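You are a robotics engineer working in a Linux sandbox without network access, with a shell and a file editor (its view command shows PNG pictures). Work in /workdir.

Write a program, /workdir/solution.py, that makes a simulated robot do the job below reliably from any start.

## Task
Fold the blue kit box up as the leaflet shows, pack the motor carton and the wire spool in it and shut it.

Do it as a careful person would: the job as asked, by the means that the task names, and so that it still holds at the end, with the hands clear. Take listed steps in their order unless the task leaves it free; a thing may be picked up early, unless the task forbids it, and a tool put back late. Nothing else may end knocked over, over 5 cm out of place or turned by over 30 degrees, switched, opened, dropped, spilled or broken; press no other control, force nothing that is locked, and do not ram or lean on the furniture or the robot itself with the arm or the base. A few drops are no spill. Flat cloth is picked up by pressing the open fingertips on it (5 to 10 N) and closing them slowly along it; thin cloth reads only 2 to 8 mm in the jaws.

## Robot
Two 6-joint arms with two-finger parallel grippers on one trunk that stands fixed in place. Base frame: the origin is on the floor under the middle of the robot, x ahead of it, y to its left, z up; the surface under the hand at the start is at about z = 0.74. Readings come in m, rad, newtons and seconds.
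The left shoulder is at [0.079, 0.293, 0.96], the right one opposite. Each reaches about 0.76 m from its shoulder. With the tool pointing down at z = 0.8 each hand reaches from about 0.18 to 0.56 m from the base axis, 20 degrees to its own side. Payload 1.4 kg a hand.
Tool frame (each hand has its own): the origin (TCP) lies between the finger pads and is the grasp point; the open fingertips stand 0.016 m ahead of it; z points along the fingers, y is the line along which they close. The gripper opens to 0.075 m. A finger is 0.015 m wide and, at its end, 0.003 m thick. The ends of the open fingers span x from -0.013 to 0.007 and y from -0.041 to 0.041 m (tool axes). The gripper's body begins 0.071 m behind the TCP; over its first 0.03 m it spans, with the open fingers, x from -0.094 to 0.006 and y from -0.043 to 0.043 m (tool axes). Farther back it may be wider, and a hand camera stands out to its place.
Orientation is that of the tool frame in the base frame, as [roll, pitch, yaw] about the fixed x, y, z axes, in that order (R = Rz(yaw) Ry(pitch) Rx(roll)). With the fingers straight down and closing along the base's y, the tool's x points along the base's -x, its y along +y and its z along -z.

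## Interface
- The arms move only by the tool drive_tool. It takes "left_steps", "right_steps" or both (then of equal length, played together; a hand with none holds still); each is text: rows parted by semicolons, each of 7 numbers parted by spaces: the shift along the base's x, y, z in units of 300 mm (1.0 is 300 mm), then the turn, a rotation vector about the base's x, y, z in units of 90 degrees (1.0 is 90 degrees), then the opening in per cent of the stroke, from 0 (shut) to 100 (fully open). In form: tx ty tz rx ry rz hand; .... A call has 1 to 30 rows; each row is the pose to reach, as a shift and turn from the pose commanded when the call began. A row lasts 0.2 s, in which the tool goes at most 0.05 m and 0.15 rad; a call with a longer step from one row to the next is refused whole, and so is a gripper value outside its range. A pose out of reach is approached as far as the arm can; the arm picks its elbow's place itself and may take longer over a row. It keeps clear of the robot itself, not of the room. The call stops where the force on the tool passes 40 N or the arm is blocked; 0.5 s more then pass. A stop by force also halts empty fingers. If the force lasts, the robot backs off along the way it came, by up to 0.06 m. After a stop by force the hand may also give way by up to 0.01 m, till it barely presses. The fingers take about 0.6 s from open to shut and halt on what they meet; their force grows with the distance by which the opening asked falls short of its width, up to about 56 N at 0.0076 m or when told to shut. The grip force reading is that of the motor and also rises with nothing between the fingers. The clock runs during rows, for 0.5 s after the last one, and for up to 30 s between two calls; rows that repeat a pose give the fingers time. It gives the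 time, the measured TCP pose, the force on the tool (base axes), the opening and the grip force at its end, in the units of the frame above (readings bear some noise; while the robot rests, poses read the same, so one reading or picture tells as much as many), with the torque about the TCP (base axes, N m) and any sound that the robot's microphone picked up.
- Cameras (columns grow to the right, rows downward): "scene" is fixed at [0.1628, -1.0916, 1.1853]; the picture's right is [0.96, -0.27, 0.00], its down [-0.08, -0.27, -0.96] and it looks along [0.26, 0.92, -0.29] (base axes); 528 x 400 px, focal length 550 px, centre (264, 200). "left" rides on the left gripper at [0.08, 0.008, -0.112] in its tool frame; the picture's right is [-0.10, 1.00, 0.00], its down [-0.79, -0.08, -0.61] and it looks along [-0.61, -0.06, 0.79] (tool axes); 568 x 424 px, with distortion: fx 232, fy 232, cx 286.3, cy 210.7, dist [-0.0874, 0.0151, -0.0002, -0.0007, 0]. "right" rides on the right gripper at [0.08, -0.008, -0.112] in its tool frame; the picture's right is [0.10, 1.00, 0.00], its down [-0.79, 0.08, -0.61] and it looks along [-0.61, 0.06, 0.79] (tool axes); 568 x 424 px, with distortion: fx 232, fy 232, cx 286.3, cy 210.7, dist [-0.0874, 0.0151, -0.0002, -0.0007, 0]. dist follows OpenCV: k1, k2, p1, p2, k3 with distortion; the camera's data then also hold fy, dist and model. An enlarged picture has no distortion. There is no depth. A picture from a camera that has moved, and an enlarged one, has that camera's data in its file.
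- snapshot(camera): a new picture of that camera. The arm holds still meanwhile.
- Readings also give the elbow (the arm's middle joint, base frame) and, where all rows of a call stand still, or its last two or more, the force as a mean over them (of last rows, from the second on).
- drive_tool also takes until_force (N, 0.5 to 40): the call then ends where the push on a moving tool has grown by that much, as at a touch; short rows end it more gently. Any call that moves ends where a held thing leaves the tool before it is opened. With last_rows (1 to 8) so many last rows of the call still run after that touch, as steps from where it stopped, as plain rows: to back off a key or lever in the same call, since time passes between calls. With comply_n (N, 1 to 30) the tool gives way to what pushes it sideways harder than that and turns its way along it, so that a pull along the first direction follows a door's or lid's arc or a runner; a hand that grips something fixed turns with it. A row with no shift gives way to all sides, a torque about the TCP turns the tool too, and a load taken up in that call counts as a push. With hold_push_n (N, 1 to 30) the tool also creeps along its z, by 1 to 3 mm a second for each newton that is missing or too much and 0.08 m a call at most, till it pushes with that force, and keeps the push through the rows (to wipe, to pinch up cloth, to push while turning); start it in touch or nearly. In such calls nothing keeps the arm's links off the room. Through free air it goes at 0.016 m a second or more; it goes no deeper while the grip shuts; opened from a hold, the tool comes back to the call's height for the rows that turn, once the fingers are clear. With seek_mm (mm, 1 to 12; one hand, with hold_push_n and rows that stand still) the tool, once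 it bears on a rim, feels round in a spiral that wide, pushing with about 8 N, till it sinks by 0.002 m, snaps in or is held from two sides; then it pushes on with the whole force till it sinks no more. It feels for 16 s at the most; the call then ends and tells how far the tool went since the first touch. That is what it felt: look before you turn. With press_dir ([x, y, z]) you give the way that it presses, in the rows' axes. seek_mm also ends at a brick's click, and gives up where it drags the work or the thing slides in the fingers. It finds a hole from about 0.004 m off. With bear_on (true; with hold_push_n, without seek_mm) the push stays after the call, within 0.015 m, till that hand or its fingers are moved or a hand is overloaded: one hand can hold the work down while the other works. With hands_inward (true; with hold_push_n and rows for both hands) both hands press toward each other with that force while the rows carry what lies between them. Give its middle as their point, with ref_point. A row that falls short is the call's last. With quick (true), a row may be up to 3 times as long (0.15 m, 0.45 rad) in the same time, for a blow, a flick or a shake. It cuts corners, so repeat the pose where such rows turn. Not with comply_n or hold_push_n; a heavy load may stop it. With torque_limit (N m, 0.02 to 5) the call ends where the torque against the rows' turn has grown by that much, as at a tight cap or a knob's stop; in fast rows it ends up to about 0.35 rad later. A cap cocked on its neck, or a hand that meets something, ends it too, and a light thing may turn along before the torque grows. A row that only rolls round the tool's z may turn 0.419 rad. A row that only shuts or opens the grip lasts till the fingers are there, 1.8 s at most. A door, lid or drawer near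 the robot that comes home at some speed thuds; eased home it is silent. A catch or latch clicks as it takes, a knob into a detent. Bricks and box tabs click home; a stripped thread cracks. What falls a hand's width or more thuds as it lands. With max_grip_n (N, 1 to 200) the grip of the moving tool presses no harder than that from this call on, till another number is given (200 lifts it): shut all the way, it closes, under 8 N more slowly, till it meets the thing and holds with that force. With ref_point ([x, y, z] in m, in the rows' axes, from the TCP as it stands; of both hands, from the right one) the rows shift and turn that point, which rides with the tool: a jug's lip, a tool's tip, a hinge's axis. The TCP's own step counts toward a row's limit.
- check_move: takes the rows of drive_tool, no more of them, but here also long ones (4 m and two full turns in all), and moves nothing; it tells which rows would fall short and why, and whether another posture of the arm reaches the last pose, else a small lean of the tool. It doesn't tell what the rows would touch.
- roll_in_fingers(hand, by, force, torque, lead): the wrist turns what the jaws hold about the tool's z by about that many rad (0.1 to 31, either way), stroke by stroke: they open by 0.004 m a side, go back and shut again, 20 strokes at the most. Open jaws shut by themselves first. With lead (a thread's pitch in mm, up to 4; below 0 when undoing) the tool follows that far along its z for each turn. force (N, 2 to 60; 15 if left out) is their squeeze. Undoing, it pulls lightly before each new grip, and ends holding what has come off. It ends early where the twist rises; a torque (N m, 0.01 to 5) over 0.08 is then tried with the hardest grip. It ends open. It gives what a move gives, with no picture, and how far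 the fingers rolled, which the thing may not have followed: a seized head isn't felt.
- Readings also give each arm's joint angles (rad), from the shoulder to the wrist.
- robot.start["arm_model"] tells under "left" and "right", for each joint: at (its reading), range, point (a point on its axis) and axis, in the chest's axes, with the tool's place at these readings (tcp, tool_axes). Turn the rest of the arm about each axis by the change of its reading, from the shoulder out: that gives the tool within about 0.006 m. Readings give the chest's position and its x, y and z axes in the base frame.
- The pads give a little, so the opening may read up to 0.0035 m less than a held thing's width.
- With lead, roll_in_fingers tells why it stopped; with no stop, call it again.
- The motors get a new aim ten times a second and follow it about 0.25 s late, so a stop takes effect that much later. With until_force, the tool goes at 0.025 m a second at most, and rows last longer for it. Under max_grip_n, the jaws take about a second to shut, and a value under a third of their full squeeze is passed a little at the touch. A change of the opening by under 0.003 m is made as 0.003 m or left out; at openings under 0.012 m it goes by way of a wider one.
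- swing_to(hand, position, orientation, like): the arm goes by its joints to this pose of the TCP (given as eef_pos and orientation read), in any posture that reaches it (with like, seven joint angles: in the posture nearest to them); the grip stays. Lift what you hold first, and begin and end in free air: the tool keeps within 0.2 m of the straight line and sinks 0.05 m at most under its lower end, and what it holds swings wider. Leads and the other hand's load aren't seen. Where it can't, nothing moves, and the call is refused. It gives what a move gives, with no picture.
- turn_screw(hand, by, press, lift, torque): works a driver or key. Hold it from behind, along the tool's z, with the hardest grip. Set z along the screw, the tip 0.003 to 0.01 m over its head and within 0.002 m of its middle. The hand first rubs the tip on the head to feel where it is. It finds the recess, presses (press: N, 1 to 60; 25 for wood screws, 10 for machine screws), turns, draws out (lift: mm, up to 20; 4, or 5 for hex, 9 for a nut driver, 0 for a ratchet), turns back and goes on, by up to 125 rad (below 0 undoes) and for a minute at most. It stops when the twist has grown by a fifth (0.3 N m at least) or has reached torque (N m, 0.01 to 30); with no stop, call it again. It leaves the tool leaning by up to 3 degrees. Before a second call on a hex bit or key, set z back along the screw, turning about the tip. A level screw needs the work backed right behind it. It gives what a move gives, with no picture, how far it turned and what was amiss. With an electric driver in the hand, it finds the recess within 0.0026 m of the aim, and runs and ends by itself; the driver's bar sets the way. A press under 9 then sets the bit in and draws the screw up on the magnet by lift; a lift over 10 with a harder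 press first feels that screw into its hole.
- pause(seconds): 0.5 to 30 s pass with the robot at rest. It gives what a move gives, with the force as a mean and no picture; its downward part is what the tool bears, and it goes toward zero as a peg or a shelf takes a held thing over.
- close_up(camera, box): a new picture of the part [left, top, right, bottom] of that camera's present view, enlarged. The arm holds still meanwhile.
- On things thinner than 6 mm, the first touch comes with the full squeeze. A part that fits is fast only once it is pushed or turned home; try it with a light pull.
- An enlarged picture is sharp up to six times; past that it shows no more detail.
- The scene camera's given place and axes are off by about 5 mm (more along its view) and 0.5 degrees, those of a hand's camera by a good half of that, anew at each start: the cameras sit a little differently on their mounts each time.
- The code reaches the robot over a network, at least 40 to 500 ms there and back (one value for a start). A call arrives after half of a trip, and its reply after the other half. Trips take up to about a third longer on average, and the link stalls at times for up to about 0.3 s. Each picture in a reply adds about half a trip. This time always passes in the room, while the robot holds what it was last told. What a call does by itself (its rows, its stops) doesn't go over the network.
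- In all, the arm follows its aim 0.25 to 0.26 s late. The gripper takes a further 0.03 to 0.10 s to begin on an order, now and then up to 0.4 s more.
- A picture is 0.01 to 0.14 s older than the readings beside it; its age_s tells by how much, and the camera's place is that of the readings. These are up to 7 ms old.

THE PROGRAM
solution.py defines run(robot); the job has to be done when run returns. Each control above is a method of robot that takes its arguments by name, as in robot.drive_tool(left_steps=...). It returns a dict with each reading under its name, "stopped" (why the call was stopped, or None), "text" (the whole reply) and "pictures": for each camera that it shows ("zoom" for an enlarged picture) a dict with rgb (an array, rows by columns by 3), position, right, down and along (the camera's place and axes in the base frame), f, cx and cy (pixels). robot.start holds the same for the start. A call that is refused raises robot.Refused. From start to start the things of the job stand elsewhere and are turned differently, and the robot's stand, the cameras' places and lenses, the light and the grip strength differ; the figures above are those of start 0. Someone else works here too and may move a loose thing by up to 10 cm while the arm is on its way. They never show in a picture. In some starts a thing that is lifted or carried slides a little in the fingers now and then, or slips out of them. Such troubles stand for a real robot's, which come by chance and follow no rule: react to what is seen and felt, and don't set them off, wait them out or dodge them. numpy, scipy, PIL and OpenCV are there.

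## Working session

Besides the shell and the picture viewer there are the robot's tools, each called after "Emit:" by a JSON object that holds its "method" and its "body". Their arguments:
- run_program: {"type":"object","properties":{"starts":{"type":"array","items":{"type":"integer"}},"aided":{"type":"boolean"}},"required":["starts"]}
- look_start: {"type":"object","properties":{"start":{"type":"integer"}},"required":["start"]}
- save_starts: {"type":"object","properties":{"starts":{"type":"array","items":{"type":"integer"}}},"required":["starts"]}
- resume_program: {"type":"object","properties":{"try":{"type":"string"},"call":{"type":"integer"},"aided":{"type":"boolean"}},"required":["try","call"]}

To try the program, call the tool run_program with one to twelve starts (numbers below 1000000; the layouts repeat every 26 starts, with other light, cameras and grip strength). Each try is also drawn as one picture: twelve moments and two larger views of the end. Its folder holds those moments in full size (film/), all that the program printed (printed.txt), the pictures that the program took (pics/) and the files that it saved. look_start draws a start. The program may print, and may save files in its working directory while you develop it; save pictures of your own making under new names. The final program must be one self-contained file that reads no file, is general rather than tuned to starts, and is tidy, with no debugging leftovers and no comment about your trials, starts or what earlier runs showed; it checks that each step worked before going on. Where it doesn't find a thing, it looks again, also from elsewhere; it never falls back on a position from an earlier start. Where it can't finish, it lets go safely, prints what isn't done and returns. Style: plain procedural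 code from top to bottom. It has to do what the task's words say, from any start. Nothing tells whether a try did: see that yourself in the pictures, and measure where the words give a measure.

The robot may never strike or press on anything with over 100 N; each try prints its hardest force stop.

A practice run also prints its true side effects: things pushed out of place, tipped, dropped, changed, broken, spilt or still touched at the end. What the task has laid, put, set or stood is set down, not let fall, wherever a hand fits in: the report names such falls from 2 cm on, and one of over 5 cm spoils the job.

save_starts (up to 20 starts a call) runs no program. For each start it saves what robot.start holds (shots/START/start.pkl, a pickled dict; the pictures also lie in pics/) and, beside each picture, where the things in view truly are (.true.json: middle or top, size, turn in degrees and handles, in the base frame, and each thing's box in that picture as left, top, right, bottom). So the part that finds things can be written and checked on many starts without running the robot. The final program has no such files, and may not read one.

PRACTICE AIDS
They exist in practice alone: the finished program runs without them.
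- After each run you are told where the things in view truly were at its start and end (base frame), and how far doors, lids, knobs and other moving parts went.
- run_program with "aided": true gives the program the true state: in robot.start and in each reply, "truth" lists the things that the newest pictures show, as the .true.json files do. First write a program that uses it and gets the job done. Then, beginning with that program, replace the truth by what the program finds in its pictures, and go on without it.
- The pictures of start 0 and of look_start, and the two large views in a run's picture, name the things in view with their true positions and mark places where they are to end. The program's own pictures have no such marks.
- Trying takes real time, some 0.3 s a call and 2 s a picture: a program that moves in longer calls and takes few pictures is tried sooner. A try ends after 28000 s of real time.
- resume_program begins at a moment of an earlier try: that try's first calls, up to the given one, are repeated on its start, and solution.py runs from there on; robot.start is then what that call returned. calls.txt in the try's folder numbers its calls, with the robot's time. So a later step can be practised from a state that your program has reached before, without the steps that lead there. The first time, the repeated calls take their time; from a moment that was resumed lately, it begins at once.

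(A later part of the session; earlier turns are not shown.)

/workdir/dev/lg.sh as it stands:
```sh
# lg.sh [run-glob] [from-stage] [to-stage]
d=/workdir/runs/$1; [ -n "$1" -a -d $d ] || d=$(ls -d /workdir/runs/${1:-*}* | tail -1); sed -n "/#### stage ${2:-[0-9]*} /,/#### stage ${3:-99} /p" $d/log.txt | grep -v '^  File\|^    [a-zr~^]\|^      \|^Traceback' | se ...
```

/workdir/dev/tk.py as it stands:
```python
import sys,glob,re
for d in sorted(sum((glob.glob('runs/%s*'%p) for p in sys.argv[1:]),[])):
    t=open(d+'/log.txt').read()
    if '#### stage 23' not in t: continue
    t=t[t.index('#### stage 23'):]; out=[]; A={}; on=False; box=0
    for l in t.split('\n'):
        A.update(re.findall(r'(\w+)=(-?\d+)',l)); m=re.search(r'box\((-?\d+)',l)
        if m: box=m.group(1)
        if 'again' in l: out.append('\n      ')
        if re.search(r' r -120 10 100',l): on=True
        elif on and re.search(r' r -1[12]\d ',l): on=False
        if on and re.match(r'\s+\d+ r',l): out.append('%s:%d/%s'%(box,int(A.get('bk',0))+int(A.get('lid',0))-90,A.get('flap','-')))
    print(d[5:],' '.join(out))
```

Emit:
{"method": "run_program", "body": {"starts": [42,122,123,125,126,127,128,129,130,144], "aided": true}}

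```text
start 42: the program ran to its end; ended at 982 s after 590 calls; force stops 0; side effects: none; picture: runs/094_start42/film.png
truly, at the start (base frame, m): blue kit box middle [0.391, 0.067, 0.741], turned -112.0 degrees; motor carton middle [0.379, 0.323, 0.754], turned 22.0 degrees; blue kit box inside top [0.392, 0.067, 0.743], turned -112.0 degrees; wire spool middle [0.367, -0.215, 0.753], turned -88.0 degrees; blue kit box right side middle [0.351, -0.033, 0.741], turned to 0.0 degrees (shut 90.0, open 0.0); blue kit box right front ear middle [0.257, 0.004, 0.741], turned to -0.0 degrees (shut 90.0, open 0.0); blue kit box right back ear middle [0.441, -0.069, 0.741], turned to 0.0 degrees (shut 90.0, open 0.0); blue kit box front wall middle [0.299, 0.104, 0.741], turned to -0.0 degrees (shut 90.0, open 0.0); blue kit box back wall middle [0.482, 0.031, 0.741], turned to -0.0 degrees (shut 90.0, open 0.0); blue kit box wall top middle [0.276, 0.113, 0.741], turned to -0.0 degrees (shut 90.0, open 0.0); blue kit box right lid wing middle [0.535, -0.096, 0.741], turned to 0.0 degrees (shut 90.0, open 0.0); blue kit box inner wall middle [0.253, 0.122, 0.741], turned to 0.0 degrees (shut 90.0, open 0.0); blue kit box lid middle [0.568, -0.003, 0.741], turned to 0.0 degrees (shut 90.0, open 0.0); blue kit box left side middle [0.431, 0.168, 0.741], turned to 0.0 degrees (shut 90.0, open 0.0); blue kit box left front ear middle [0.337, 0.205, 0.741], turned to -0.0 degrees (shut 90.0, open 0.0); blue kit box left back ear middle [0.521, 0.131, 0.741], turned to 0.0 degrees (shut 90.0, open 0.0)
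truly, at the end (base frame, m): blue kit box middle [0.437, -0.07, 0.741], turned 12.0 degrees; motor carton middle [0.402, -0.071, 0.757], turned 13.0 degrees; blue kit box inside top [0.437, -0.068, 0.743], turned 12.0 degrees; wire spool middle [0.471, -0.066, 0.756], turned -88.0 degrees; blue kit box wall top middle [0.453, -0.142, 0.785], turned to 85.9 degrees (shut 90.0, open 0.0); blue kit box front wall middle [0.454, -0.145, 0.763], turned to 89.3 degrees (shut 90.0, open 0.0); blue kit box inner wall middle [0.452, -0.138, 0.764], turned to 93.2 degrees (shut 90.0, open 0.0); blue kit box lid flap middle [0.451, -0.134, 0.761], turned to 84.3 degrees (shut 90.0, open 0.0); blue kit box left side middle [0.353, -0.089, 0.763], turned to 90.6 degrees (shut 90.0, open 0.0); blue kit box left lid wing middle [0.355, -0.083, 0.765], turned to 87.7 degrees (shut 90.0, open 0.0); blue kit box lid middle [0.436, -0.063, 0.781], turned to 95.3 degrees (shut 90.0, open 0.0); blue kit box left back ear middle [0.361, -0.012, 0.763], turned to 89.4 degrees (shut 90.0, open 0.0); blue kit box back wall middle [0.42, 0.006, 0.763], turned to 87.2 degrees (shut 90.0, open 0.0); blue kit box right back ear middle [0.482, 0.015, 0.763], turned to 89.3 degrees (shut 90.0, open 0.0); blue kit box right lid wing middle [0.517, -0.047, 0.765], turned to 87.9 degrees (shut 90.0, open 0.0); blue kit box right side middle [0.522, -0.051, 0.763], turned to 89.6 degrees (shut 90.0, open 0.0)
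truly, parts that move: blue kit box right side turns from 90 (shut) to 0 (open) degrees: 0 at the start, -0.1 to 142.2 on the way, 89.6 at the end; blue kit box right front ear turns from 90 (shut) to 0 (open) degrees: -0 at the start, -17 to 156.9 on the way, 89.5 at the end; blue kit box right back ear turns from 90 (shut) to 0 (open) degrees: 0 at the start, -17 to 145.7 on the way, 89.3 at the end; blue kit box front wall turns from 90 (shut) to 0 (open) degrees: -0 at the start, -0 to 92.2 on the way, 89.3 at the end; blue kit box back wall turns from 90 (shut) to 0 (open) degrees: -0 at the start, -1.3 to 90.7 on the way, 87.2 at the end; blue kit box wall top turns from 90 (shut) to 0 (open) degrees: -0 at the start, -0 to 94.4 on the way, 85.9 at the end; blue kit box right lid wing turns from 90 (shut) to 0 (open) degrees: 0 at the start, 0 to 152.5 on the way, 87.9 at the end; blue kit box inner wall turns from 90 (shut) to 0 (open) degrees: 0 at the start, 0 to 125.9 on the way, 93.2 at the end
end 24 calls 590 retries []

start 122: the program ran to its end; ended at 1020 s after 568 calls; force stops 0; side effects: none; picture: runs/094_start122/film.png
truly, at the start (base frame, m): blue kit box middle [0.424, -0.037, 0.741], turned -91.0 degrees; motor carton middle [0.402, 0.312, 0.754], turned -134.0 degrees; blue kit box inside top [0.426, -0.037, 0.743], turned -91.0 degrees; wire spool middle [0.358, -0.221, 0.753], turned -91.0 degrees; blue kit box right front ear middle [0.321, -0.142, 0.741], turned to -0.0 degrees (shut 90.0, open 0.0); blue kit box wall top middle [0.301, -0.034, 0.741], turned to -0.0 degrees (shut 90.0, open 0.0); blue kit box front wall middle [0.326, -0.034, 0.741], turned to -0.0 degrees (shut 90.0, open 0.0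); blue kit box inner wall middle [0.276, -0.033, 0.741], turned to 0.0 degrees (shut 90.0, open 0.0); blue kit box right side middle [0.421, -0.145, 0.741], turned to 0.0 degrees (shut 90.0, open 0.0); blue kit box left front ear middle [0.326, 0.074, 0.741], turned to -0.0 degrees (shut 90.0, open 0.0); blue kit box left side middle [0.427, 0.072, 0.741], turned to 0.0 degrees (shut 90.0, open 0.0); blue kit box right back ear middle [0.519, -0.147, 0.741], turned to 0.0 degrees (shut 90.0, open 0.0); blue kit box back wall middle [0.522, -0.039, 0.741], turned to -0.0 degrees (shut 90.0, open 0.0); blue kit box left back ear middle [0.524, 0.069, 0.741], turned to 0.0 degrees (shut 90.0, open 0.0); blue kit box right lid wing middle [0.616, -0.14, 0.741], turned to 0.0 degrees (shut 90.0, open 0.0); blue kit box lid middle [0.615, -0.041, 0.741], turned to 0.0 degrees (shut 90.0, open 0.0)
truly, at the end (base frame, m): blue kit box middle [0.438, -0.069, 0.741], turned 12.0 degrees; motor carton middle [0.408, -0.066, 0.757], turned -167.0 degrees; blue kit box inside top [0.438, -0.067, 0.743], turned 12.0 degrees; wire spool middle [0.479, -0.069, 0.756], turned -93.0 degrees; blue kit box wall top middle [0.454, -0.141, 0.785], turned to 86.2 degrees (shut 90.0, open 0.0); blue kit box front wall middle [0.455, -0.144, 0.763], turned to 89.3 degrees (shut 90.0, open 0.0); blue kit box inner wall middle [0.453, -0.137, 0.764], turned to 92.8 degrees (shut 90.0, open 0.0); blue kit box lid flap middle [0.452, -0.133, 0.761], turned to 84.1 degrees (shut 90.0, open 0.0); blue kit box left side middle [0.354, -0.087, 0.763], turned to 90.5 degrees (shut 90.0, open 0.0); blue kit box left lid wing middle [0.356, -0.081, 0.765], turned to 87.6 degrees (shut 90.0, open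 0.0); blue kit box lid middle [0.437, -0.062, 0.781], turned to 95.4 degrees (shut 90.0, open 0.0); blue kit box left back ear middle [0.362, -0.01, 0.763], turned to 89.4 degrees (shut 90.0, open 0.0); blue kit box back wall middle [0.422, 0.007, 0.763], turned to 87.2 degrees (shut 90.0, open 0.0); blue kit box right lid wing middle [0.518, -0.047, 0.765], turned to 89.0 degrees (shut 90.0, open 0.0); blue kit box right side middle [0.523, -0.051, 0.763], turned to 89.7 degrees (shut 90.0, open 0.0); blue kit box right back ear middle [0.484, 0.016, 0.763], turned to 89.3 degrees (shut 90.0, open 0.0)
truly, parts that move: blue kit box right front ear turns from 90 (shut) to 0 (open) degrees: -0 at the start, -20.2 to 157.8 on the way, 89.5 at the end; blue kit box wall top turns from 90 (shut) to 0 (open) degrees: -0 at the start, -0 to 94.4 on the way, 86.2 at the end; blue kit box front wall turns from 90 (shut) to 0 (open) degrees: -0 at the start, -0 to 91.5 on the way, 89.3 at the end; blue kit box inner wall turns from 90 (shut) to 0 (open) degrees: 0 at the start, 0 to 125.3 on the way, 92.8 at the end; blue kit box right side turns from 90 (shut) to 0 (open) degrees: 0 at the start, -0.1 to 143.4 on the way, 89.7 at the end; blue kit box left front ear turns from 90 (shut) to 0 (open) degrees: -0 at the start, -14.2 to 157.8 on the way, 89.6 at the end; blue kit box left side turns from 90 (shut) to 0 (open) degrees: 0 at the start, -0.1 to 141.2 on the way, 90.5 at the end; blue kit box right back ear turns from 90 (shut) to 0 (open) degrees: 0 at the start, -20.1 to 152.4 on the way, 89.3 at the end
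end 24 calls 568 retries []

start 123: the program ran to its end; ended at 1022 s after 592 calls; force stops 0; side effects: none; picture: runs/094_start123/film.png
truly, at the start (base frame, m): blue kit box middle [0.454, -0.094, 0.741], turned -104.0 degrees; motor carton middle [0.405, 0.159, 0.754], turned -85.0 degrees; blue kit box inside top [0.455, -0.094, 0.743], turned -104.0 degrees; wire spool middle [0.427, -0.369, 0.753], turned -79.0 degrees; blue kit box right front ear middle [0.33, -0.174, 0.741], turned to -0.0 degrees (shut 90.0, open 0.0); blue kit box right side middle [0.427, -0.198, 0.741], turned to 0.0 degrees (shut 90.0, open 0.0); blue kit box front wall middle [0.358, -0.069, 0.741], turned to -0.0 degrees (shut 90.0, open 0.0); blue kit box wall top middle [0.334, -0.063, 0.741], turned to -0.0 degrees (shut 90.0, open 0.0); blue kit box inner wall middle [0.311, -0.057, 0.741], turned to 0.0 degrees (shut 90.0, open 0.0); blue kit box right back ear middle [0.522, -0.222, 0.741], turned to 0.0 degrees (shut 90.0, open 0.0); blue kit box back wall middle [0.549, -0.118, 0.741], turned to -0.0 degrees (shut 90.0, open 0.0); blue kit box left front ear middle [0.383, 0.036, 0.741], turned to -0.0 degrees (shut 90.0, open 0.0); blue kit box left side middle [0.48, 0.011, 0.741], turned to 0.0 degrees (shut 90.0, open 0.0); blue kit box right lid wing middle [0.618, -0.236, 0.741], turned to 0.0 degrees (shut 90.0, open 0.0); blue kit box lid middle [0.639, -0.141, 0.741], turned to 0.0 degrees (shut 90.0, open 0.0); blue kit box left back ear middle [0.575, -0.013, 0.741], turned to 0.0 degrees (shut 90.0, open 0.0)
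truly, at the end (base frame, m): blue kit box middle [0.424, -0.063, 0.741], turned 13.0 degrees; motor carton middle [0.391, -0.063, 0.757], turned 14.0 degrees; blue kit box inside top [0.423, -0.062, 0.743], turned 13.0 degrees; wire spool middle [0.458, -0.058, 0.756], turned -60.0 degrees; blue kit box wall top middle [0.44, -0.135, 0.785], turned to 86.8 degrees (shut 90.0, open 0.0); blue kit box front wall middle [0.441, -0.138, 0.763], turned to 89.3 degrees (shut 90.0, open 0.0); blue kit box inner wall middle [0.439, -0.131, 0.764], turned to 92.3 degrees (shut 90.0, open 0.0); blue kit box lid flap middle [0.438, -0.127, 0.761], turned to 84.2 degrees (shut 90.0, open 0.0); blue kit box left side middle [0.339, -0.083, 0.763], turned to 90.3 degrees (shut 90.0, open 0.0); blue kit box left lid wing middle [0.342, -0.077, 0.765], turned to 88.7 degrees (shut 90.0, open 0.0); blue kit box lid middle [0.422, -0.057, 0.781], turned to 95.4 degrees (shut 90.0, open 0.0); blue kit box left back ear middle [0.346, -0.006, 0.763], turned to 89.4 degrees (shut 90.0, open 0.0); blue kit box back wall middle [0.406, 0.012, 0.763], turned to 87.2 degrees (shut 90.0, open 0.0); blue kit box right lid wing middle [0.502, -0.04, 0.765], turned to 89.4 degrees (shut 90.0, open 0.0); blue kit box right side middle [0.508, -0.044, 0.763], turned to 89.6 degrees (shut 90.0, open 0.0); blue kit box right back ear middle [0.467, 0.022, 0.763], turned to 89.3 degrees (shut 90.0, open 0.0)
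truly, parts that move: blue kit box right front ear turns from 90 (shut) to 0 (open) degrees: -0 at the start, -24.2 to 157.1 on the way, 89.5 at the end; blue kit box right side turns from 90 (shut) to 0 (open) degrees: 0 at the start, -0.1 to 144.8 on the way, 89.6 at the end; blue kit box front wall turns from 90 (shut) to 0 (open) degrees: -0 at the start, -0 to 91.7 on the way, 89.3 at the end; blue kit box wall top turns from 90 (shut) to 0 (open) degrees: -0 at the start, -0 to 94.3 on the way, 86.8 at the end; blue kit box inner wall turns from 90 (shut) to 0 (open) degrees: 0 at the start, 0 to 126.4 on the way, 92.3 at the end; blue kit box right back ear turns from 90 (shut) to 0 (open) degrees: 0 at the start, -24.1 to 151.9 on the way, 89.3 at the end; blue kit box back wall turns from 90 (shut) to 0 (open) degrees: -0 at the start, -1.4 to 90.7 on the way, 87.2 at the end; blue kit box left front ear turns from 90 (shut) to 0 (open) degrees: -0 at the start, -27.9 to 155.7 on the way, 89.5 at the end
end 24 calls 592 retries []

start 125: the program ran to its end; ended at 1246 s after 596 calls; force stops 0; side effects: none; picture: runs/094_start125/film.png
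truly, at the start (base frame, m): blue kit box middle [0.465, -0.103, 0.741], turned -118.0 degrees; motor carton middle [0.473, 0.103, 0.754], turned 7.0 degrees; blue kit box inside top [0.466, -0.104, 0.743], turned -118.0 degrees; wire spool middle [0.431, -0.372, 0.753], turned -107.0 degrees; blue kit box right side middle [0.415, -0.199, 0.741], turned to 0.0 degrees (shut 90.0, open 0.0); blue kit box right front ear middle [0.326, -0.152, 0.741], turned to -0.0 degrees (shut 90.0, open 0.0); blue kit box right back ear middle [0.501, -0.244, 0.741], turned to 0.0 degrees (shut 90.0, open 0.0); blue kit box front wall middle [0.378, -0.057, 0.741], turned to -0.0 degrees (shut 90.0, open 0.0); blue kit box wall top middle [0.356, -0.046, 0.741], turned to -0.0 degrees (shut 90.0, open 0.0); blue kit box inner wall middle [0.334, -0.034, 0.741], turned to 0.0 degrees (shut 90.0, open 0.0); blue kit box back wall middle [0.552, -0.148, 0.741], turned to -0.0 degrees (shut 90.0, open 0.0); blue kit box right lid wing middle [0.591, -0.28, 0.741], turned to 0.0 degrees (shut 90.0, open 0.0); blue kit box lid middle [0.634, -0.191, 0.741], turned to 0.0 degrees (shut 90.0, open 0.0); blue kit box left side middle [0.515, -0.007, 0.741], turned to 0.0 degrees (shut 90.0, open 0.0); blue kit box left front ear middle [0.426, 0.039, 0.741], turned to -0.0 degrees (shut 90.0, open 0.0); blue kit box left back ear middle [0.601, -0.052, 0.741], turned to 0.0 degrees (shut 90.0, open 0.0)
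truly, at the end (base frame, m): blue kit box middle [0.437, -0.063, 0.741], turned 13.0 degrees; motor carton middle [0.402, -0.06, 0.757], turned 13.0 degrees; blue kit box inside top [0.437, -0.061, 0.743], turned 13.0 degrees; wire spool middle [0.472, -0.06, 0.756], turned -83.0 degrees; blue kit box wall top middle [0.454, -0.135, 0.785], turned to 86.8 degrees (shut 90.0, open 0.0); blue kit box front wall middle [0.455, -0.138, 0.763], turned to 89.3 degrees (shut 90.0, open 0.0); blue kit box inner wall middle [0.453, -0.131, 0.764], turned to 92.2 degrees (shut 90.0, open 0.0); blue kit box lid flap middle [0.452, -0.127, 0.761], turned to 84.5 degrees (shut 90.0, open 0.0); blue kit box left side middle [0.353, -0.083, 0.763], turned to 90.7 degrees (shut 90.0, open 0.0); blue kit box left lid wing middle [0.356, -0.077, 0.765], turned to 88.0 degrees (shut 90.0, open 0.0); blue kit box lid middle [0.436, -0.056, 0.781], turned to 95.1 degrees (shut 90.0, open 0.0); blue kit box left back ear middle [0.36, -0.006, 0.763], turned to 89.4 degrees (shut 90.0, open 0.0); blue kit box back wall middle [0.42, 0.012, 0.763], turned to 87.5 degrees (shut 90.0, open 0.0); blue kit box right back ear middle [0.481, 0.023, 0.763], turned to 89.3 degrees (shut 90.0, open 0.0); blue kit box right lid wing middle [0.517, -0.04, 0.765], turned to 87.7 degrees (shut 90.0, open 0.0); blue kit box right side middle [0.522, -0.043, 0.763], turned to 89.6 degrees (shut 90.0, open 0.0)
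truly, parts that move: blue kit box right side turns from 90 (shut) to 0 (open) degrees: 0 at the start, -0.1 to 142.3 on the way, 89.6 at the end; blue kit box right front ear turns from 90 (shut) to 0 (open) degrees: -0 at the start, -17.4 to 157 on the way, 89.5 at the end; blue kit box right back ear turns from 90 (shut) to 0 (open) degrees: 0 at the start, -17.3 to 145.3 on the way, 89.3 at the end; blue kit box front wall turns from 90 (shut) to 0 (open) degrees: -0 at the start, -0 to 91 on the way, 89.3 at the end; blue kit box wall top turns from 90 (shut) to 0 (open) degrees: -0 at the start, -0 to 94.5 on the way, 86.8 at the end; blue kit box inner wall turns from 90 (shut) to 0 (open) degrees: 0 at the start, 0 to 127.1 on the way, 92.2 at the end; blue kit box back wall turns from 90 (shut) to 0 (open) degrees: -0 at the start, -1.2 to 90.7 on the way, 87.5 at the end; blue kit box right lid wing turns from 90 (shut) to 0 (open) degrees: 0 at the start, 0 to 150.7 on the way, 87.7 at the end
end 24 calls 596 retries ['8 x2']

start 126: the program ran to its end; ended at 969 s after 600 calls; force stops 0; side effects: none; picture: runs/094_start126/film.png
truly, at the start (base frame, m): blue kit box middle [0.479, -0.098, 0.741], turned -125.0 degrees; motor carton middle [0.417, 0.126, 0.754], turned -40.0 degrees; blue kit box inside top [0.481, -0.099, 0.743], turned -125.0 degrees; wire spool middle [0.412, -0.374, 0.753], turned -84.0 degrees; blue kit box right front ear middle [0.335, -0.128, 0.741], turned to -0.0 degrees (shut 90.0, open 0.0); blue kit box right side middle [0.417, -0.186, 0.741], turned to 0.0 degrees (shut 90.0, open 0.0); blue kit box right back ear middle [0.496, -0.242, 0.741], turned to 0.0 degrees (shut 90.0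, open 0.0); blue kit box front wall middle [0.399, -0.041, 0.741], turned to -0.0 degrees (shut 90.0, open 0.0); blue kit box wall top middle [0.379, -0.026, 0.741], turned to -0.0 degrees (shut 90.0, open 0.0); blue kit box inner wall middle [0.359, -0.012, 0.741], turned to 0.0 degrees (shut 90.0, open 0.0); blue kit box back wall middle [0.559, -0.155, 0.741], turned to -0.0 degrees (shut 90.0, open 0.0); blue kit box right lid wing middle [0.58, -0.29, 0.741], turned to 0.0 degrees (shut 90.0, open 0.0); blue kit box left front ear middle [0.46, 0.048, 0.741], turned to -0.0 degrees (shut 90.0, open 0.0); blue kit box left side middle [0.542, -0.01, 0.741], turned to 0.0 degrees (shut 90.0, open 0.0); blue kit box lid middle [0.635, -0.209, 0.741], turned to 0.0 degrees (shut 90.0, open 0.0); blue kit box left back ear middle [0.621, -0.066, 0.741], turned to 0.0 degrees (shut 90.0, open 0.0)
truly, at the end (base frame, m): blue kit box middle [0.427, -0.066, 0.741], turned 13.0 degrees; motor carton middle [0.394, -0.063, 0.757], turned 13.0 degrees; blue kit box inside top [0.426, -0.065, 0.743], turned 13.0 degrees; wire spool middle [0.464, -0.061, 0.756], turned -62.0 degrees; blue kit box wall top middle [0.443, -0.138, 0.785], turned to 87.2 degrees (shut 90.0, open 0.0); blue kit box front wall middle [0.444, -0.141, 0.763], turned to 89.3 degrees (shut 90.0, open 0.0); blue kit box inner wall middle [0.442, -0.134, 0.764], turned to 91.8 degrees (shut 90.0, open 0.0); blue kit box lid flap middle [0.441, -0.13, 0.762], turned to 84.6 degrees (shut 90.0, open 0.0); blue kit box left side middle [0.343, -0.085, 0.763], turned to 90.6 degrees (shut 90.0, open 0.0); blue kit box left lid wing middle [0.345, -0.08, 0.765], turned to 88.5 degrees (shut 90.0, open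 0.0); blue kit box lid middle [0.425, -0.06, 0.782], turned to 95.0 degrees (shut 90.0, open 0.0); blue kit box left back ear middle [0.35, -0.008, 0.763], turned to 89.4 degrees (shut 90.0, open 0.0); blue kit box back wall middle [0.41, 0.009, 0.763], turned to 87.3 degrees (shut 90.0, open 0.0); blue kit box right lid wing middle [0.506, -0.044, 0.765], turned to 88.7 degrees (shut 90.0, open 0.0); blue kit box right side middle [0.511, -0.047, 0.763], turned to 89.5 degrees (shut 90.0, open 0.0); blue kit box right back ear middle [0.471, 0.019, 0.763], turned to 89.3 degrees (shut 90.0, open 0.0)
truly, parts that move: blue kit box right front ear turns from 90 (shut) to 0 (open) degrees: -0 at the start, -17.9 to 157.6 on the way, 89.5 at the end; blue kit box right side turns from 90 (shut) to 0 (open) degrees: 0 at the start, -0.1 to 142.5 on the way, 89.5 at the end; blue kit box right back ear turns from 90 (shut) to 0 (open) degrees: 0 at the start, -17.9 to 152.1 on the way, 89.3 at the end; blue kit box front wall turns from 90 (shut) to 0 (open) degrees: -0 at the start, -0 to 91 on the way, 89.3 at the end; blue kit box wall top turns from 90 (shut) to 0 (open) degrees: -0 at the start, -0 to 94.8 on the way, 87.2 at the end; blue kit box inner wall turns from 90 (shut) to 0 (open) degrees: 0 at the start, 0 to 127.3 on the way, 91.8 at the end; blue kit box back wall turns from 90 (shut) to 0 (open) degrees: -0 at the start, -1.3 to 90.7 on the way, 87.3 at the end; blue kit box right lid wing turns from 90 (shut) to 0 (open) degrees: 0 at the start, 0 to 153 on the way, 88.7 at the end
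end 24 calls 600 retries ['8 x2']

start 127: the program ran to its end; ended at 937 s after 582 calls; force stops 0; side effects: none; picture: runs/094_start127/film.png
truly, at the start (base frame, m): blue kit box middle [0.447, -0.076, 0.741], turned -97.0 degrees; motor carton middle [0.525, 0.154, 0.754], turned 14.0 degrees; blue kit box inside top [0.448, -0.076, 0.743], turned -97.0 degrees; wire spool middle [0.522, -0.316, 0.753], turned -96.0 degrees; blue kit box left front ear middle [0.36, 0.044, 0.741], turned to -0.0 degrees (shut 90.0, open 0.0); blue kit box right front ear middle [0.334, -0.171, 0.741], turned to -0.0 degrees (shut 90.0, open 0.0)
truly, at the end (base frame, m): blue kit box middle [0.438, -0.073, 0.741], turned 13.0 degrees; motor carton middle [0.404, -0.073, 0.757], turned 13.0 degrees; blue kit box inside top [0.438, -0.071, 0.743], turned 13.0 degrees; wire spool middle [0.47, -0.069, 0.756], turned -86.0 degrees; blue kit box wall top middle [0.454, -0.144, 0.785], turned to 86.1 degrees (shut 90.0, open 0.0); blue kit box front wall middle [0.455, -0.148, 0.763], turned to 89.3 degrees (shut 90.0, open 0.0); blue kit box inner wall middle [0.453, -0.141, 0.764], turned to 92.9 degrees (shut 90.0, open 0.0); blue kit box lid flap middle [0.452, -0.136, 0.761], turned to 84.1 degrees (shut 90.0, open 0.0); blue kit box left side middle [0.353, -0.092, 0.763], turned to 89.8 degrees (shut 90.0, open 0.0); blue kit box left lid wing middle [0.356, -0.086, 0.765], turned to 88.7 degrees (shut 90.0, open 0.0); blue kit box lid middle [0.436, -0.066, 0.781], turned to 95.4 degrees (shut 90.0, open 0.0); blue kit box left back ear middle [0.361, -0.015, 0.763], turned to 89.3 degrees (shut 90.0, open 0.0); blue kit box right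 lid wing middle [0.517, -0.05, 0.765], turned to 87.8 degrees (shut 90.0, open 0.0); blue kit box right side middle [0.522, -0.054, 0.763], turned to 89.7 degrees (shut 90.0, open 0.0); blue kit box back wall middle [0.421, 0.003, 0.763], turned to 87.2 degrees (shut 90.0, open 0.0); blue kit box right back ear middle [0.482, 0.013, 0.763], turned to 89.3 degrees (shut 90.0, open 0.0)
truly, parts that move: blue kit box left front ear turns from 90 (shut) to 0 (open) degrees: -0 at the start, -19.5 to 156.4 on the way, 89.5 at the end; blue kit box right front ear turns from 90 (shut) to 0 (open) degrees: -0 at the start, -17.5 to 156.4 on the way, 89.5 at the end; blue kit box left side turns from 90 (shut) to 0 (open) degrees: 0 at the start, -0.1 to 143.1 on the way, 89.8 at the end; blue kit box inner wall turns from 90 (shut) to 0 (open) degrees: -0 at the start, -0 to 125.4 on the way, 92.9 at the end; blue kit box left back ear turns from 90 (shut) to 0 (open) degrees: 0 at the start, -19.4 to 163.8 on the way, 89.3 at the end; blue kit box wall top turns from 90 (shut) to 0 (open) degrees: -0 at the start, -0 to 95 on the way, 86.1 at the end; blue kit box front wall turns from 90 (shut) to 0 (open) degrees: -0 at the start, -0 to 91.7 on the way, 89.3 at the end; blue kit box right side turns from 90 (shut) to 0 (open) degrees: 0 at the start, -0.1 to 142.4 on the way, 89.7 at the end
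end 24 calls 582 retries []

start 128: the program ran to its end; ended at 972 s after 597 calls; force stops 0; side effects: none; picture: runs/094_start128/film.png
truly, at the start (base frame, m): blue kit box middle [0.453, -0.102, 0.741], turned -104.0 degrees; motor carton middle [0.441, 0.188, 0.754], turned 138.0 degrees; blue kit box inside top [0.455, -0.103, 0.743], turned -104.0 degrees; wire spool middle [0.442, -0.314, 0.753], turned -79.0 degrees; blue kit box right front ear middle [0.329, -0.182, 0.741], turned to -0.0 degrees (shut 90.0, open 0.0); blue kit box right side middle [0.426, -0.207, 0.741], turned to 0.0 degrees (shut 90.0, open 0.0); blue kit box front wall middle [0.358, -0.078, 0.741], turned to -0.0 degrees (shut 90.0, open 0.0); blue kit box wall top middle [0.334, -0.072, 0.741], turned to -0.0 degrees (shut 90.0, open 0.0); blue kit box inner wall middle [0.31, -0.065, 0.741], turned to 0.0 degrees (shut 90.0, open 0.0); blue kit box right back ear middle [0.521, -0.231, 0.741], turned to 0.0 degrees (shut 90.0, open 0.0); blue kit box back wall middle [0.548, -0.126, 0.741], turned to -0.0 degrees (shut 90.0, open 0.0); blue kit box left front ear middle [0.383, 0.027, 0.741], turned to -0.0 degrees (shut 90.0, open 0.0); blue kit box left side middle [0.48, 0.003, 0.741], turned to 0.0 degrees (shut 90.0, open 0.0); blue kit box right lid wing middle [0.617, -0.245, 0.741], turned to 0.0 degrees (shut 90.0, open 0.0); blue kit box left back ear middle [0.574, -0.022, 0.741], turned to 0.0 degrees (shut 90.0, open 0.0); blue kit box lid middle [0.638, -0.149, 0.741], turned to 0.0 degrees (shut 90.0, open 0.0)
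truly, at the end (base frame, m): blue kit box middle [0.424, -0.066, 0.741], turned 12.0 degrees; motor carton middle [0.393, -0.06, 0.757], turned -168.0 degrees; blue kit box inside top [0.423, -0.064, 0.743], turned 12.0 degrees; wire spool middle [0.455, -0.062, 0.756], turned -63.0 degrees; blue kit box wall top middle [0.439, -0.137, 0.785], turned to 86.3 degrees (shut 90.0, open 0.0); blue kit box front wall middle [0.44, -0.141, 0.763], turned to 89.3 degrees (shut 90.0, open 0.0); blue kit box inner wall middle [0.438, -0.134, 0.764], turned to 92.7 degrees (shut 90.0, open 0.0); blue kit box lid flap middle [0.437, -0.129, 0.761], turned to 84.2 degrees (shut 90.0, open 0.0); blue kit box left side middle [0.339, -0.084, 0.763], turned to 90.4 degrees (shut 90.0, open 0.0); blue kit box left lid wing middle [0.342, -0.078, 0.765], turned to 88.5 degrees (shut 90.0, open 0.0); blue kit box lid middle [0.422, -0.059, 0.781], turned to 95.4 degrees (shut 90.0, open 0.0); blue kit box left back ear middle [0.348, -0.007, 0.763], turned to 89.4 degrees (shut 90.0, open 0.0); blue kit box back wall middle [0.407, 0.01, 0.763], turned to 87.2 degrees (shut 90.0, open 0.0); blue kit box right back ear middle [0.469, 0.019, 0.763], turned to 89.3 degrees (shut 90.0, open 0.0); blue kit box right lid wing middle [0.503, -0.043, 0.765], turned to 88.2 degrees (shut 90.0, open 0.0); blue kit box right side middle [0.508, -0.047, 0.763], turned to 89.6 degrees (shut 90.0, open 0.0)
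truly, parts that move: blue kit box right front ear turns from 90 (shut) to 0 (open) degrees: -0 at the start, -28.1 to 157.9 on the way, 89.5 at the end; blue kit box right side turns from 90 (shut) to 0 (open) degrees: 0 at the start, -0.1 to 146.8 on the way, 89.6 at the end; blue kit box front wall turns from 90 (shut) to 0 (open) degrees: -0 at the start, -0 to 91.1 on the way, 89.3 at the end; blue kit box wall top turns from 90 (shut) to 0 (open) degrees: -0 at the start, -0 to 94.7 on the way, 86.3 at the end; blue kit box inner wall turns from 90 (shut) to 0 (open) degrees: 0 at the start, 0 to 127.1 on the way, 92.7 at the end; blue kit box right back ear turns from 90 (shut) to 0 (open) degrees: 0 at the start, -28 to 153.4 on the way, 89.3 at the end; blue kit box back wall turns from 90 (shut) to 0 (open) degrees: -0 at the start, -1.8 to 90.7 on the way, 87.2 at the end; blue kit box left front ear turns from 90 (shut) to 0 (open) degrees: -0 at the start, -17.9 to 155.1 on the way, 89.6 at the end
end 24 calls 597 retries []

start 129: the program ran to its end; ended at 1160 s after 625 calls; force stops 1, the hardest at 40 N; side effects: none; picture: runs/094_start129/film.png
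truly, at the start (base frame, m): blue kit box middle [0.363, -0.137, 0.741], turned -73.0 degrees; motor carton middle [0.423, 0.173, 0.754], turned 97.0 degrees; blue kit box inside top [0.365, -0.137, 0.743], turned -73.0 degrees; wire spool middle [0.405, -0.373, 0.753], turned -98.0 degrees; duster middle [0.642, 0.35, 0.76], its own corners [[0.691, 0.378, 0.746], [0.735, 0.305, 0.741], [0.643, 0.376, 0.78], [0.59, 0.427, 0.741]], 20% lying open; blue kit box right front ear middle [0.298, -0.269, 0.741], turned to -0.0 degrees (shut 90.0, open 0.0); blue kit box right side middle [0.394, -0.241, 0.741], turned to 0.0 degrees (shut 90.0, open 0.0)
truly, at the end (base frame, m): blue kit box middle [0.434, -0.078, 0.741], turned 10.0 degrees; motor carton middle [0.397, -0.078, 0.757], turned -169.0 degrees; blue kit box inside top [0.434, -0.076, 0.743], turned 10.0 degrees; wire spool middle [0.469, -0.076, 0.756], turned -73.0 degrees; blue kit box lid flap middle [0.448, -0.154, 0.797], turned to 37.2 degrees (shut 90.0, open 0.0); blue kit box wall top middle [0.447, -0.15, 0.785], turned to 86.4 degrees (shut 90.0, open 0.0); blue kit box front wall middle [0.448, -0.153, 0.763], turned to 89.3 degrees (shut 90.0, open 0.0); blue kit box inner wall middle [0.447, -0.146, 0.764], turned to 92.6 degrees (shut 90.0, open 0.0); blue kit box left lid wing middle [0.352, -0.089, 0.779], turned to 88.7 degrees (shut 90.0, open 0.0); blue kit box left side middle [0.349, -0.093, 0.763], turned to 91.4 degrees (shut 90.0, open 0.0); blue kit box lid middle [0.432, -0.069, 0.795], turned to 85.4 degrees (shut 90.0, open 0.0); blue kit box left back ear middle [0.36, -0.017, 0.762], turned to 89.4 degrees (shut 90.0, open 0.0); blue kit box right lid wing middle [0.514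, -0.059, 0.779], turned to 88.7 degrees (shut 90.0, open 0.0); blue kit box right side middle [0.519, -0.062, 0.763], turned to 89.5 degrees (shut 90.0, open 0.0); blue kit box back wall middle [0.42, -0.001, 0.763], turned to 86.3 degrees (shut 90.0, open 0.0); duster middle [0.642, 0.35, 0.76], its own corners [[0.691, 0.378, 0.746], [0.735, 0.305, 0.741], [0.643, 0.376, 0.78], [0.59, 0.427, 0.741]], 20% lying open
truly, parts that move: blue kit box right front ear turns from 90 (shut) to 0 (open) degrees: -0 at the start, -18.7 to 157.6 on the way, 89.5 at the end; blue kit box right side turns from 90 (shut) to 0 (open) degrees: 0 at the start, -0.1 to 142.9 on the way, 89.5 at the end; blue kit box left back ear turns from 90 (shut) to 0 (open) degrees: 0 at the start, -28.3 to 163.9 on the way, 89.4 at the end; blue kit box left side turns from 90 (shut) to 0 (open) degrees: 0 at the start, -0.2 to 146.8 on the way, 91.4 at the end; blue kit box left lid wing turns from 90 (shut) to 0 (open) degrees: 0 at the start, 0 to 151.4 on the way, 88.7 at the end; blue kit box front wall turns from 90 (shut) to 0 (open) degrees: -0 at the start, -0 to 90.8 on the way, 89.3 at the end; blue kit box wall top turns from 90 (shut) to 0 (open) degrees: -0 at the start, -0 to 94.7 on the way, 86.4 at the end; blue kit box inner wall turns from 90 (shut) to 0 (open) degrees: -0 at the start, -0 to 127.4 on the way, 92.6 at the end
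end 24 calls 625 retries ['8 x2']

start 130: the program ran to its end; ended at 1036 s after 566 calls; force stops 0; side effects: none; picture: runs/094_start130/film.png
truly, at the start (base frame, m): blue kit box middle [0.377, 0.044, 0.741], turned -71.0 degrees; motor carton middle [0.4, 0.309, 0.754], turned -112.0 degrees; blue kit box inside top [0.379, 0.044, 0.743], turned -71.0 degrees; wire spool middle [0.428, -0.218, 0.753], turned -105.0 degrees; blue kit box left side middle [0.341, 0.146, 0.741], turned to 0.0 degrees (shut 90.0, open 0.0); blue kit box left back ear middle [0.433, 0.178, 0.741], turned to 0.0 degrees (shut 90.0, open 0.0); blue kit box left front ear middle [0.247, 0.112, 0.741], turned to -0.0 degrees (shut 90.0, open 0.0); blue kit box left lid wing middle [0.528, 0.201, 0.741], turned to 0.0 degrees (shut 90.0, open 0.0); blue kit box back wall middle [0.47, 0.076, 0.741], turned to -0.0 degrees (shut 90.0, open 0.0); blue kit box front wall middle [0.285, 0.011, 0.741], turned to -0.0 degrees (shut 90.0, open 0.0); blue kit box wall top middle [0.261, 0.003, 0.741], turned to -0.0 degrees (shut 90.0, open 0.0); blue kit box inner wall middle [0.238, -0.005, 0.741], turned to 0.0 degrees (shut 90.0, open 0.0); blue kit box lid middle [0.558, 0.107, 0.741], turned to 0.0 degrees (shut 90.0, open 0.0); blue kit box right side middle [0.413, -0.058, 0.741], turned to 0.0 degrees (shut 90.0, open 0.0); blue kit box right back ear middle [0.505, -0.026, 0.741], turned to 0.0 degrees (shut 90.0, open 0.0); blue kit box right front ear middle [0.318, -0.091, 0.741], turned to -0.0 degrees (shut 90.0, open 0.0)
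truly, at the end (base frame, m): blue kit box middle [0.442, -0.06, 0.741], turned 13.0 degrees; motor carton middle [0.408, -0.058, 0.757], turned -167.0 degrees; blue kit box inside top [0.441, -0.059, 0.743], turned 13.0 degrees; wire spool middle [0.476, -0.056, 0.756], turned -104.0 degrees; blue kit box wall top middle [0.458, -0.132, 0.785], turned to 86.6 degrees (shut 90.0, open 0.0); blue kit box front wall middle [0.458, -0.135, 0.763], turned to 89.3 degrees (shut 90.0, open 0.0); blue kit box inner wall middle [0.457, -0.128, 0.764], turned to 92.5 degrees (shut 90.0, open 0.0); blue kit box lid flap middle [0.456, -0.124, 0.761], turned to 84.2 degrees (shut 90.0, open 0.0); blue kit box left side middle [0.357, -0.079, 0.763], turned to 90.6 degrees (shut 90.0, open 0.0); blue kit box left lid wing middle [0.36, -0.074, 0.765], turned to 88.6 degrees (shut 90.0, open 0.0); blue kit box lid middle [0.44, -0.054, 0.781], turned to 95.4 degrees (shut 90.0, open 0.0); blue kit box left back ear middle [0.365, -0.002, 0.763], turned to 89.4 degrees (shut 90.0, open 0.0); blue kit box back wall middle [0.425, 0.015, 0.763], turned to 87.2 degrees (shut 90.0, open 0.0); blue kit box right back ear middle [0.486, 0.025, 0.763], turned to 89.3 degrees (shut 90.0, open 0.0); blue kit box right lid wing middle [0.521, -0.038, 0.765], turned to 88.7 degrees (shut 90.0, open 0.0); blue kit box right side middle [0.526, -0.042, 0.763], turned to 89.6 degrees (shut 90.0, open 0.0)
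truly, parts that move: blue kit box left side turns from 90 (shut) to 0 (open) degrees: 0 at the start, -0.1 to 142.7 on the way, 90.6 at the end; blue kit box left back ear turns from 90 (shut) to 0 (open) degrees: 0 at the start, -18.2 to 163.1 on the way, 89.4 at the end; blue kit box left front ear turns from 90 (shut) to 0 (open) degrees: -0 at the start, -18.3 to 157.1 on the way, 89.6 at the end; blue kit box left lid wing turns from 90 (shut) to 0 (open) degrees: 0 at the start, 0 to 152.9 on the way, 88.6 at the end; blue kit box back wall turns from 90 (shut) to 0 (open) degrees: -0 at the start, -1.2 to 90.7 on the way, 87.2 at the end; blue kit box front wall turns from 90 (shut) to 0 (open) degrees: -0 at the start, -0 to 90.8 on the way, 89.3 at the end; blue kit box wall top turns from 90 (shut) to 0 (open) degrees: -0 at the start, -0 to 94 on the way, 86.6 at the end; blue kit box inner wall turns from 90 (shut) to 0 (open) degrees: 0 at the start, 0 to 123.4 on the way, 92.5 at the end
end 24 calls 566 retries []

start 144: the program ran to its end; ended at 1102 s after 565 calls; force stops 0; side effects: none; picture: runs/094_start144/film.png
truly, at the start (base frame, m): blue kit box middle [0.386, -0.01, 0.741], turned -99.0 degrees; motor carton middle [0.458, 0.267, 0.754], turned 42.0 degrees; blue kit box inside top [0.388, -0.01, 0.743], turned -99.0 degrees; wire spool middle [0.478, -0.206, 0.753], turned -111.0 degrees; blue kit box left front ear middle [0.304, 0.112, 0.741], turned to -0.0 degrees (shut 90.0, open 0.0)
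truly, at the end (base frame, m): blue kit box middle [0.432, -0.067, 0.741], turned 13.0 degrees; motor carton middle [0.4, -0.069, 0.757], turned 14.0 degrees; blue kit box inside top [0.431, -0.065, 0.743], turned 13.0 degrees; wire spool middle [0.466, -0.064, 0.756], turned -110.0 degrees; blue kit box wall top middle [0.449, -0.138, 0.785], turned to 86.3 degrees (shut 90.0, open 0.0); blue kit box front wall middle [0.449, -0.142, 0.763], turned to 89.3 degrees (shut 90.0, open 0.0); blue kit box inner wall middle [0.448, -0.135, 0.764], turned to 92.8 degrees (shut 90.0, open 0.0); blue kit box lid flap middle [0.447, -0.13, 0.761], turned to 84.1 degrees (shut 90.0, open 0.0); blue kit box left side middle [0.348, -0.087, 0.763], turned to 90.7 degrees (shut 90.0, open 0.0); blue kit box left lid wing middle [0.35, -0.081, 0.765], turned to 87.8 degrees (shut 90.0, open 0.0); blue kit box lid middle [0.43, -0.06, 0.781], turned to 95.4 degrees (shut 90.0, open 0.0); blue kit box left back ear middle [0.354, -0.01, 0.763], turned to 89.4 degrees (shut 90.0, open 0.0); blue kit box back wall middle [0.414, 0.009, 0.763], turned to 87.2 degrees (shut 90.0, open 0.0); blue kit box right back ear middle [0.475, 0.019, 0.763], turned to 89.3 degrees (shut 90.0, open 0.0); blue kit box right lid wing middle [0.51, -0.043, 0.765], turned to 89.3 degrees (shut 90.0, open 0.0); blue kit box right side middle [0.516, -0.047, 0.763], turned to 89.6 degrees (shut 90.0, open 0.0)
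truly, parts that move: blue kit box left front ear turns from 90 (shut) to 0 (open) degrees: -0 at the start, -20.5 to 157.5 on the way, 89.6 at the end; blue kit box left side turns from 90 (shut) to 0 (open) degrees: 0 at the start, -0.1 to 143.5 on the way, 90.7 at the end; blue kit box left back ear turns from 90 (shut) to 0 (open) degrees: 0 at the start, -20.5 to 163.5 on the way, 89.4 at the end; blue kit box front wall turns from 90 (shut) to 0 (open) degrees: -0 at the start, -0 to 91.9 on the way, 89.3 at the end; blue kit box wall top turns from 90 (shut) to 0 (open) degrees: -0 at the start, -0 to 94.1 on the way, 86.3 at the end; blue kit box inner wall turns from 90 (shut) to 0 (open) degrees: -0 at the start, -0 to 123 on the way, 92.8 at the end; blue kit box left lid wing turns from 90 (shut) to 0 (open) degrees: 0 at the start, 0 to 150.6 on the way, 87.8 at the end; blue kit box back wall turns from 90 (shut) to 0 (open) degrees: -0 at the start, -1.4 to 90.7 on the way, 87.2 at the end
end 24 calls 565 retries []
```

```bash
cd /workdir; python dev/tk.py 094; for s in 42 122 123 125 126 127 128 129 130 144; do grep LOOK runs/094_start$s/log.txt | tail -1; done; sh dev/lg.sh 094_start129 23 99 | tail -n +12
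```

```text
094_start122 -3:64/- -3:64/- -3:64/- -3:64/79 -2:64/85 -2:64/95 -2:64/99 -2:65/99 -2:69/99 -2:72/97 -1:75/97 -1:77/97
094_start123 -1:62/- -2:62/- -2:62/- -1:62/78 -0:64/84 -0:64/97 -0:64/100 -0:61/100 -0:67/100 -0:72/100 -0:74/98 -0:79/97
094_start125 -1:65/- -1:65/- -1:65/- -1:65/73 -1:66/76 -1:64/90 -1:66/96 -1:65/94 -1:69/94 0:73/94 0:75/94 0:79/94 0:83/92
094_start126 -3:64/- -3:64/- -3:64/- -3:64/75 -1:67/81 -1:65/94 -1:65/101 -1:65/101 -1:67/99 -1:67/99 -1:71/99 -0:74/94 -0:78/91 -0:81/91
094_start127 -1:63/- -1:63/- -1:63/- -1:63/71 -1:64/82 -1:64/82 -1:64/95 -1:64/95 -1:68/93 1:74/81 1:76/79 1:76/79 1:76/79 1:76/79 1:75/83 1:75/86 1:74/87 1:74/87 -3:81/129
094_start128 -2:65/- -2:65/- -2:65/- -2:65/76 -2:65/83 -2:65/94 -2:65/104 -2:65/104 -2:65/103 -2:65/99 0:72/84 1:76/84 1:76/89 0:78/91
094_start129 -1:64/69 -1:64/69 -1:64/69 -1:64/71 -1:64/70 -1:64/73 1:64/76 1:66/89 1:64/96 1:64/96 1:67/96 1:69/96 1:75/77 1:76/73 1:76/73 1:76/73 1:76/69 1:76/69 1:76/69 1:76/69 -1:88/17
094_start130 -2:65/- -2:65/- -2:65/- -2:65/- -2:65/78 -2:63/89 -2:64/95 -1:64/93 -1:68/93 -1:71/87 0:74/91 0:77/93 0:81/93
094_start144 -2:64/- -2:64/- -2:64/- -2:64/76 -1:64/82 -1:66/91 -0:65/97 -0:65/97 -0:70/97 -0:72/99 -0:75/99 -0:79/97 -0:82/90
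094_start42 -2:67/- -2:67/- -2:67/- -2:67/- -2:67/76 -2:68/86 -2:67/93 -2:70/93 -2:70/93 -2:73/96 -1:76/98 -1:79/98
LOOK 589 r 109/0.66 109/0.66 ok [431.2 -64.8 103.1] err [0.1 0.2 0.3] bk 84/87 lid 95/95 flap 87/84 cpu1.7
LOOK 567 r 109/0.65 109/0.65 ok [432.2 -67.6 102.6] err [ 2.4 -0.1  0.6] bk 85/87 wR 93/89 lid 95/95 flap 87/84 cpu1.7
LOOK 591 r 108/0.65 108/0.65 ok [434.3 -67.2 103. ] err [-0.3 -2.2  0.2] bk 84/87 lid 95/95 flap 87/84 cpu1.8
LOOK 595 r 111/0.65 111/0.65 ok [433.2 -63.1 103.3] err [-0.1 -1.5 -0.3] bk 85/88 lid 95/95 flap 87/84 cpu1.6
LOOK 599 r 96/0.56 79/0.58 ok [431.1 -66.3 102.8] err [ 0.6 -2.  -0.6] top 84/87 in 95/92 bk 85/87 lid 96/95 flap 87/85 cpu1.8
LOOK 581 r 110/0.65 110/0.65 ok [436.6 -74.3 102.6] err [-0.  -1.1 -0.2] bk 84/87 lid 96/95 flap 87/84 cpu1.8
LOOK 596 r 108/0.65 108/0.65 ok [431.6 -62.7 102.8] err [0.4 0.1 0.3] bk 83/87 lid 96/95 flap 87/84 cpu1.8
LOOK 624 r 68/0.40? 106/0.59 ok [436.2 -80.1 100.1] err [-0.8 -1.3 -0.1] beL 100/89 bk 83/86 lid 88/85 flap 87/37 cpu1.8
LOOK 565 r 109/0.66 109/0.66 ok [434.3 -62.9 102.3] err [-1.  -2.2 -0.5] bk 85/87 lid 95/95 flap 87/84 cpu1.7
LOOK 564 r 99/0.63 93/0.62 ok [430.6 -67.9 103.2] err [-2.5 -2.1  0.5] bk 84/87 lid 98/95 flap 87/84 cpu1.7
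 579 r -74 9 12 > -74 10 12 F0,-0,-0 g9 box(1,-3,0,t0) 
 580 r jaws 40 > 40.0 box(1,-3,0,t0) top=87
 581 r -72 10 97 > -74 11 92 F1,-3,-1 g40 box(1,-3,0,t0) 
 582 r travel -68 83 106 > -68 82 104 box(1,-3,0,t0) 
LOOK 583 r 300/0.85 ok [434.4 -54.1 102.9] err [ 1.4 -0.3 -0.4] beL 100/95 bk 14/13 cpu0.9
 584 r travel -100 10 86 > -98 12 88  
 585 r -93 10 14 > -96 8 15 F0,0,1 g0  
 586 r -85 10 6 > -85 9 9 F0,1,0 g0  
 587 r -85 10 6 > -85 9 7 b0,1,-3 F0,-0,1 g0  
 588 l travel 342 10 151 > 342 9 152  
 589 l 247 10 21 > 249 9 22 F2,-3,-1 g0  
 590 l 79 10 132 > 83 14 132 F2,2,-0 g0 box(-5,1,0,t0) bk=80 lid=10 
 591 l 41 10 58 > 50 11 58 F6,4,2 g75 box(-8,1,0,t0) beR=94 bk=91 lid=60 flap=69 
 592 l 48 10 52 > 49 11 52 F2,3,3 g75  lid=63 
 593 r -120 10 100 > -118 10 101 F3,6,0 g0  
 594 r -71 10 109 > -75 10 108 F-1,-7,-1 g0  
 595 r -68 10 99 > -71 8 102 F-1,1,2 g0  
 596 r -68 10 99 > -68 11 96 b3,2,-2 F-1,-2,1 g0  beR=92 flap=71 
 597 r -68 10 99 > -68 10 100 b2,1,1 F0,2,1 g0  flap=70 
 598 r -63 10 94 > -65 9 98 b2,1,1 F-1,-0,2 g0  beR=90 flap=73 
 599 r -63 10 94 > -63 9 94 b4,2,-3 F-2,-1,1 g0  bk=89 lid=65 flap=76 
 600 r -57 10 90 > -60 9 90 b4,2,-3 F-3,-2,1 g0  lid=67 flap=89 
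 601 r -57 10 90 > -58 10 88 b8,2,-3 F-4,-2,1 g0  bk=87 flap=96 
 602 l 47 10 49 > 50 10 54 F2,1,1 g75 box(1,2,0,t0) 
 602 r -58 10 84 > -57 9 86 b8,2,-3 F-2,0,1 g0 box(1,2,0,t0) 
 603 l 48 10 50 > 50 10 53 b-2,-0,-5 F3,1,3 g75  lid=70 
 603 r -57 10 87 > -58 9 87 b7,3,-4 F-1,-1,1 g0  
 604 l 47 10 49 > 50 10 49 b-3,-0,-7 F3,0,3 g75  bk=85 lid=74 
 604 r -58 10 84 > -58 10 84 b8,3,-4 F-2,0,1 g0  
 605 l 47 10 47 > 49 10 44 b-5,-0,-8 F4,0,2 g75 box(1,2,0,t0) beL=90 lid=80 flap=77 
 605 r -60 10 77 > -59 9 78 b8,3,-4 F-2,0,2 g0 box(1,2,0,t0) 
 606 l 46 10 41 > 47 10 44 b-6,-0,-5 F4,1,3 g75 box(1,2,0,t0) lid=81 flap=73 
 606 r -62 10 58 > -62 9 71 b7,3,-5 F-2,-0,5 g0 box(1,2,0,t0) 
 607 l 45 10 39 > 47 10 44 b-7,-0,-7 F6,2,5 g75 box(1,2,0,t0) 
 607 r -63 10 55 > -62 9 71 b7,4,-13 F-5,-1,9 g0 box(1,2,0,t0) 
 608 l 45 10 39 > 47 10 44 b-8,-0,-12 F8,2,8 g75 box(1,2,0,t0) 
 608 r -63 10 54 > -62 9 69 b6,4,-22 F-6,2,11 g0 box(1,2,0,t0) 
 609 l 45 10 39 > 46 9 42 b-9,-0,-16 F10,3,9 g75  flap=69 
 609 r -63 10 54 > -63 9 67 b5,4,-29 F-6,1,13 g0  
 610 l 45 10 38 > 46 9 42 b-10,-0,-19 F11,2,11 g75  
 610 r -64 10 54 > -63 9 66 b4,4,-29 F-6,3,12 g0  
 611 l 45 10 37 > 46 9 42 b-11,-0,-23 F14,4,13 g75  
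 611 r -64 10 53 > -64 9 66 b3,4,-30 F-6,5,12 g0  
 612 l 45 10 37 > 45 10 42 b-12,-0,-27 F15,4,15 g75  
 612 r -64 10 53 > -64 9 66 b2,3,-30 F-5,2,11 g0  
 613 l 45 10 37 > 42 8 30 b-12,-0,-32 F8,2,9 g75  bk=88 lid=90 flap=17 
 613 r -65 10 53 > -69 8 50 b1,3,-30 F-3,3,8 g0  
 614 r -124 8 110 > -122 10 108 F3,6,0 g0 box(-17,-2,-1,t0) flap=24 
 615 l 45 10 31 > 21 2 28 b-12,-0,-32 F4,1,11 g75 box(-26,-4,-1,t0) flap=22 
 616 l 45 10 27 > 26 1 29 F-2,-1,5 g75 box(-26,-4,-1,t0) 
 617 l 213 10 223 > 210 12 218 F-1,1,-1 g0 box(-18,3,-3,t0) bk=86 lid=85 flap=37 
 618 l travel 375 23 150 > 374 23 149 box(-18,3,-3,t0) 
 619 r travel -38 -17 151 > -40 -17 149 box(-18,3,-3,t0) 
LOOK 620 r 54/0.29? 29/0.13? FAILED [435.9 -60.6 102.9] err [-1.1 18.2 2.6] bk 88/86 lid 92/85 flap 87/37 cpu1.7
 621 r travel -87 -6 149 > -86 -5 147 box(-18,3,-3,t0) 
LOOK 622 r 117/0.38? 117/0.38? FAILED [435.9 -60.6 102.9] err [-1.1 18.2 2.6] bk 88/86 lid 92/85 flap 87/37 cpu1.8
 623 r travel -13 5 209 > -15 4 207 box(-18,3,-3,t0) 
LOOK 624 r 68/0.40? 106/0.59 ok [436.2 -80.1 100.1] err [-0.8 -1.3 -0.1] beL 100/89 bk 83/86 lid 88/85 flap 87/37 cpu1.8
 625 r travel -198 143 150 > -196 143 150  
#### end 24 call 625 time 1159.8 real 761
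```

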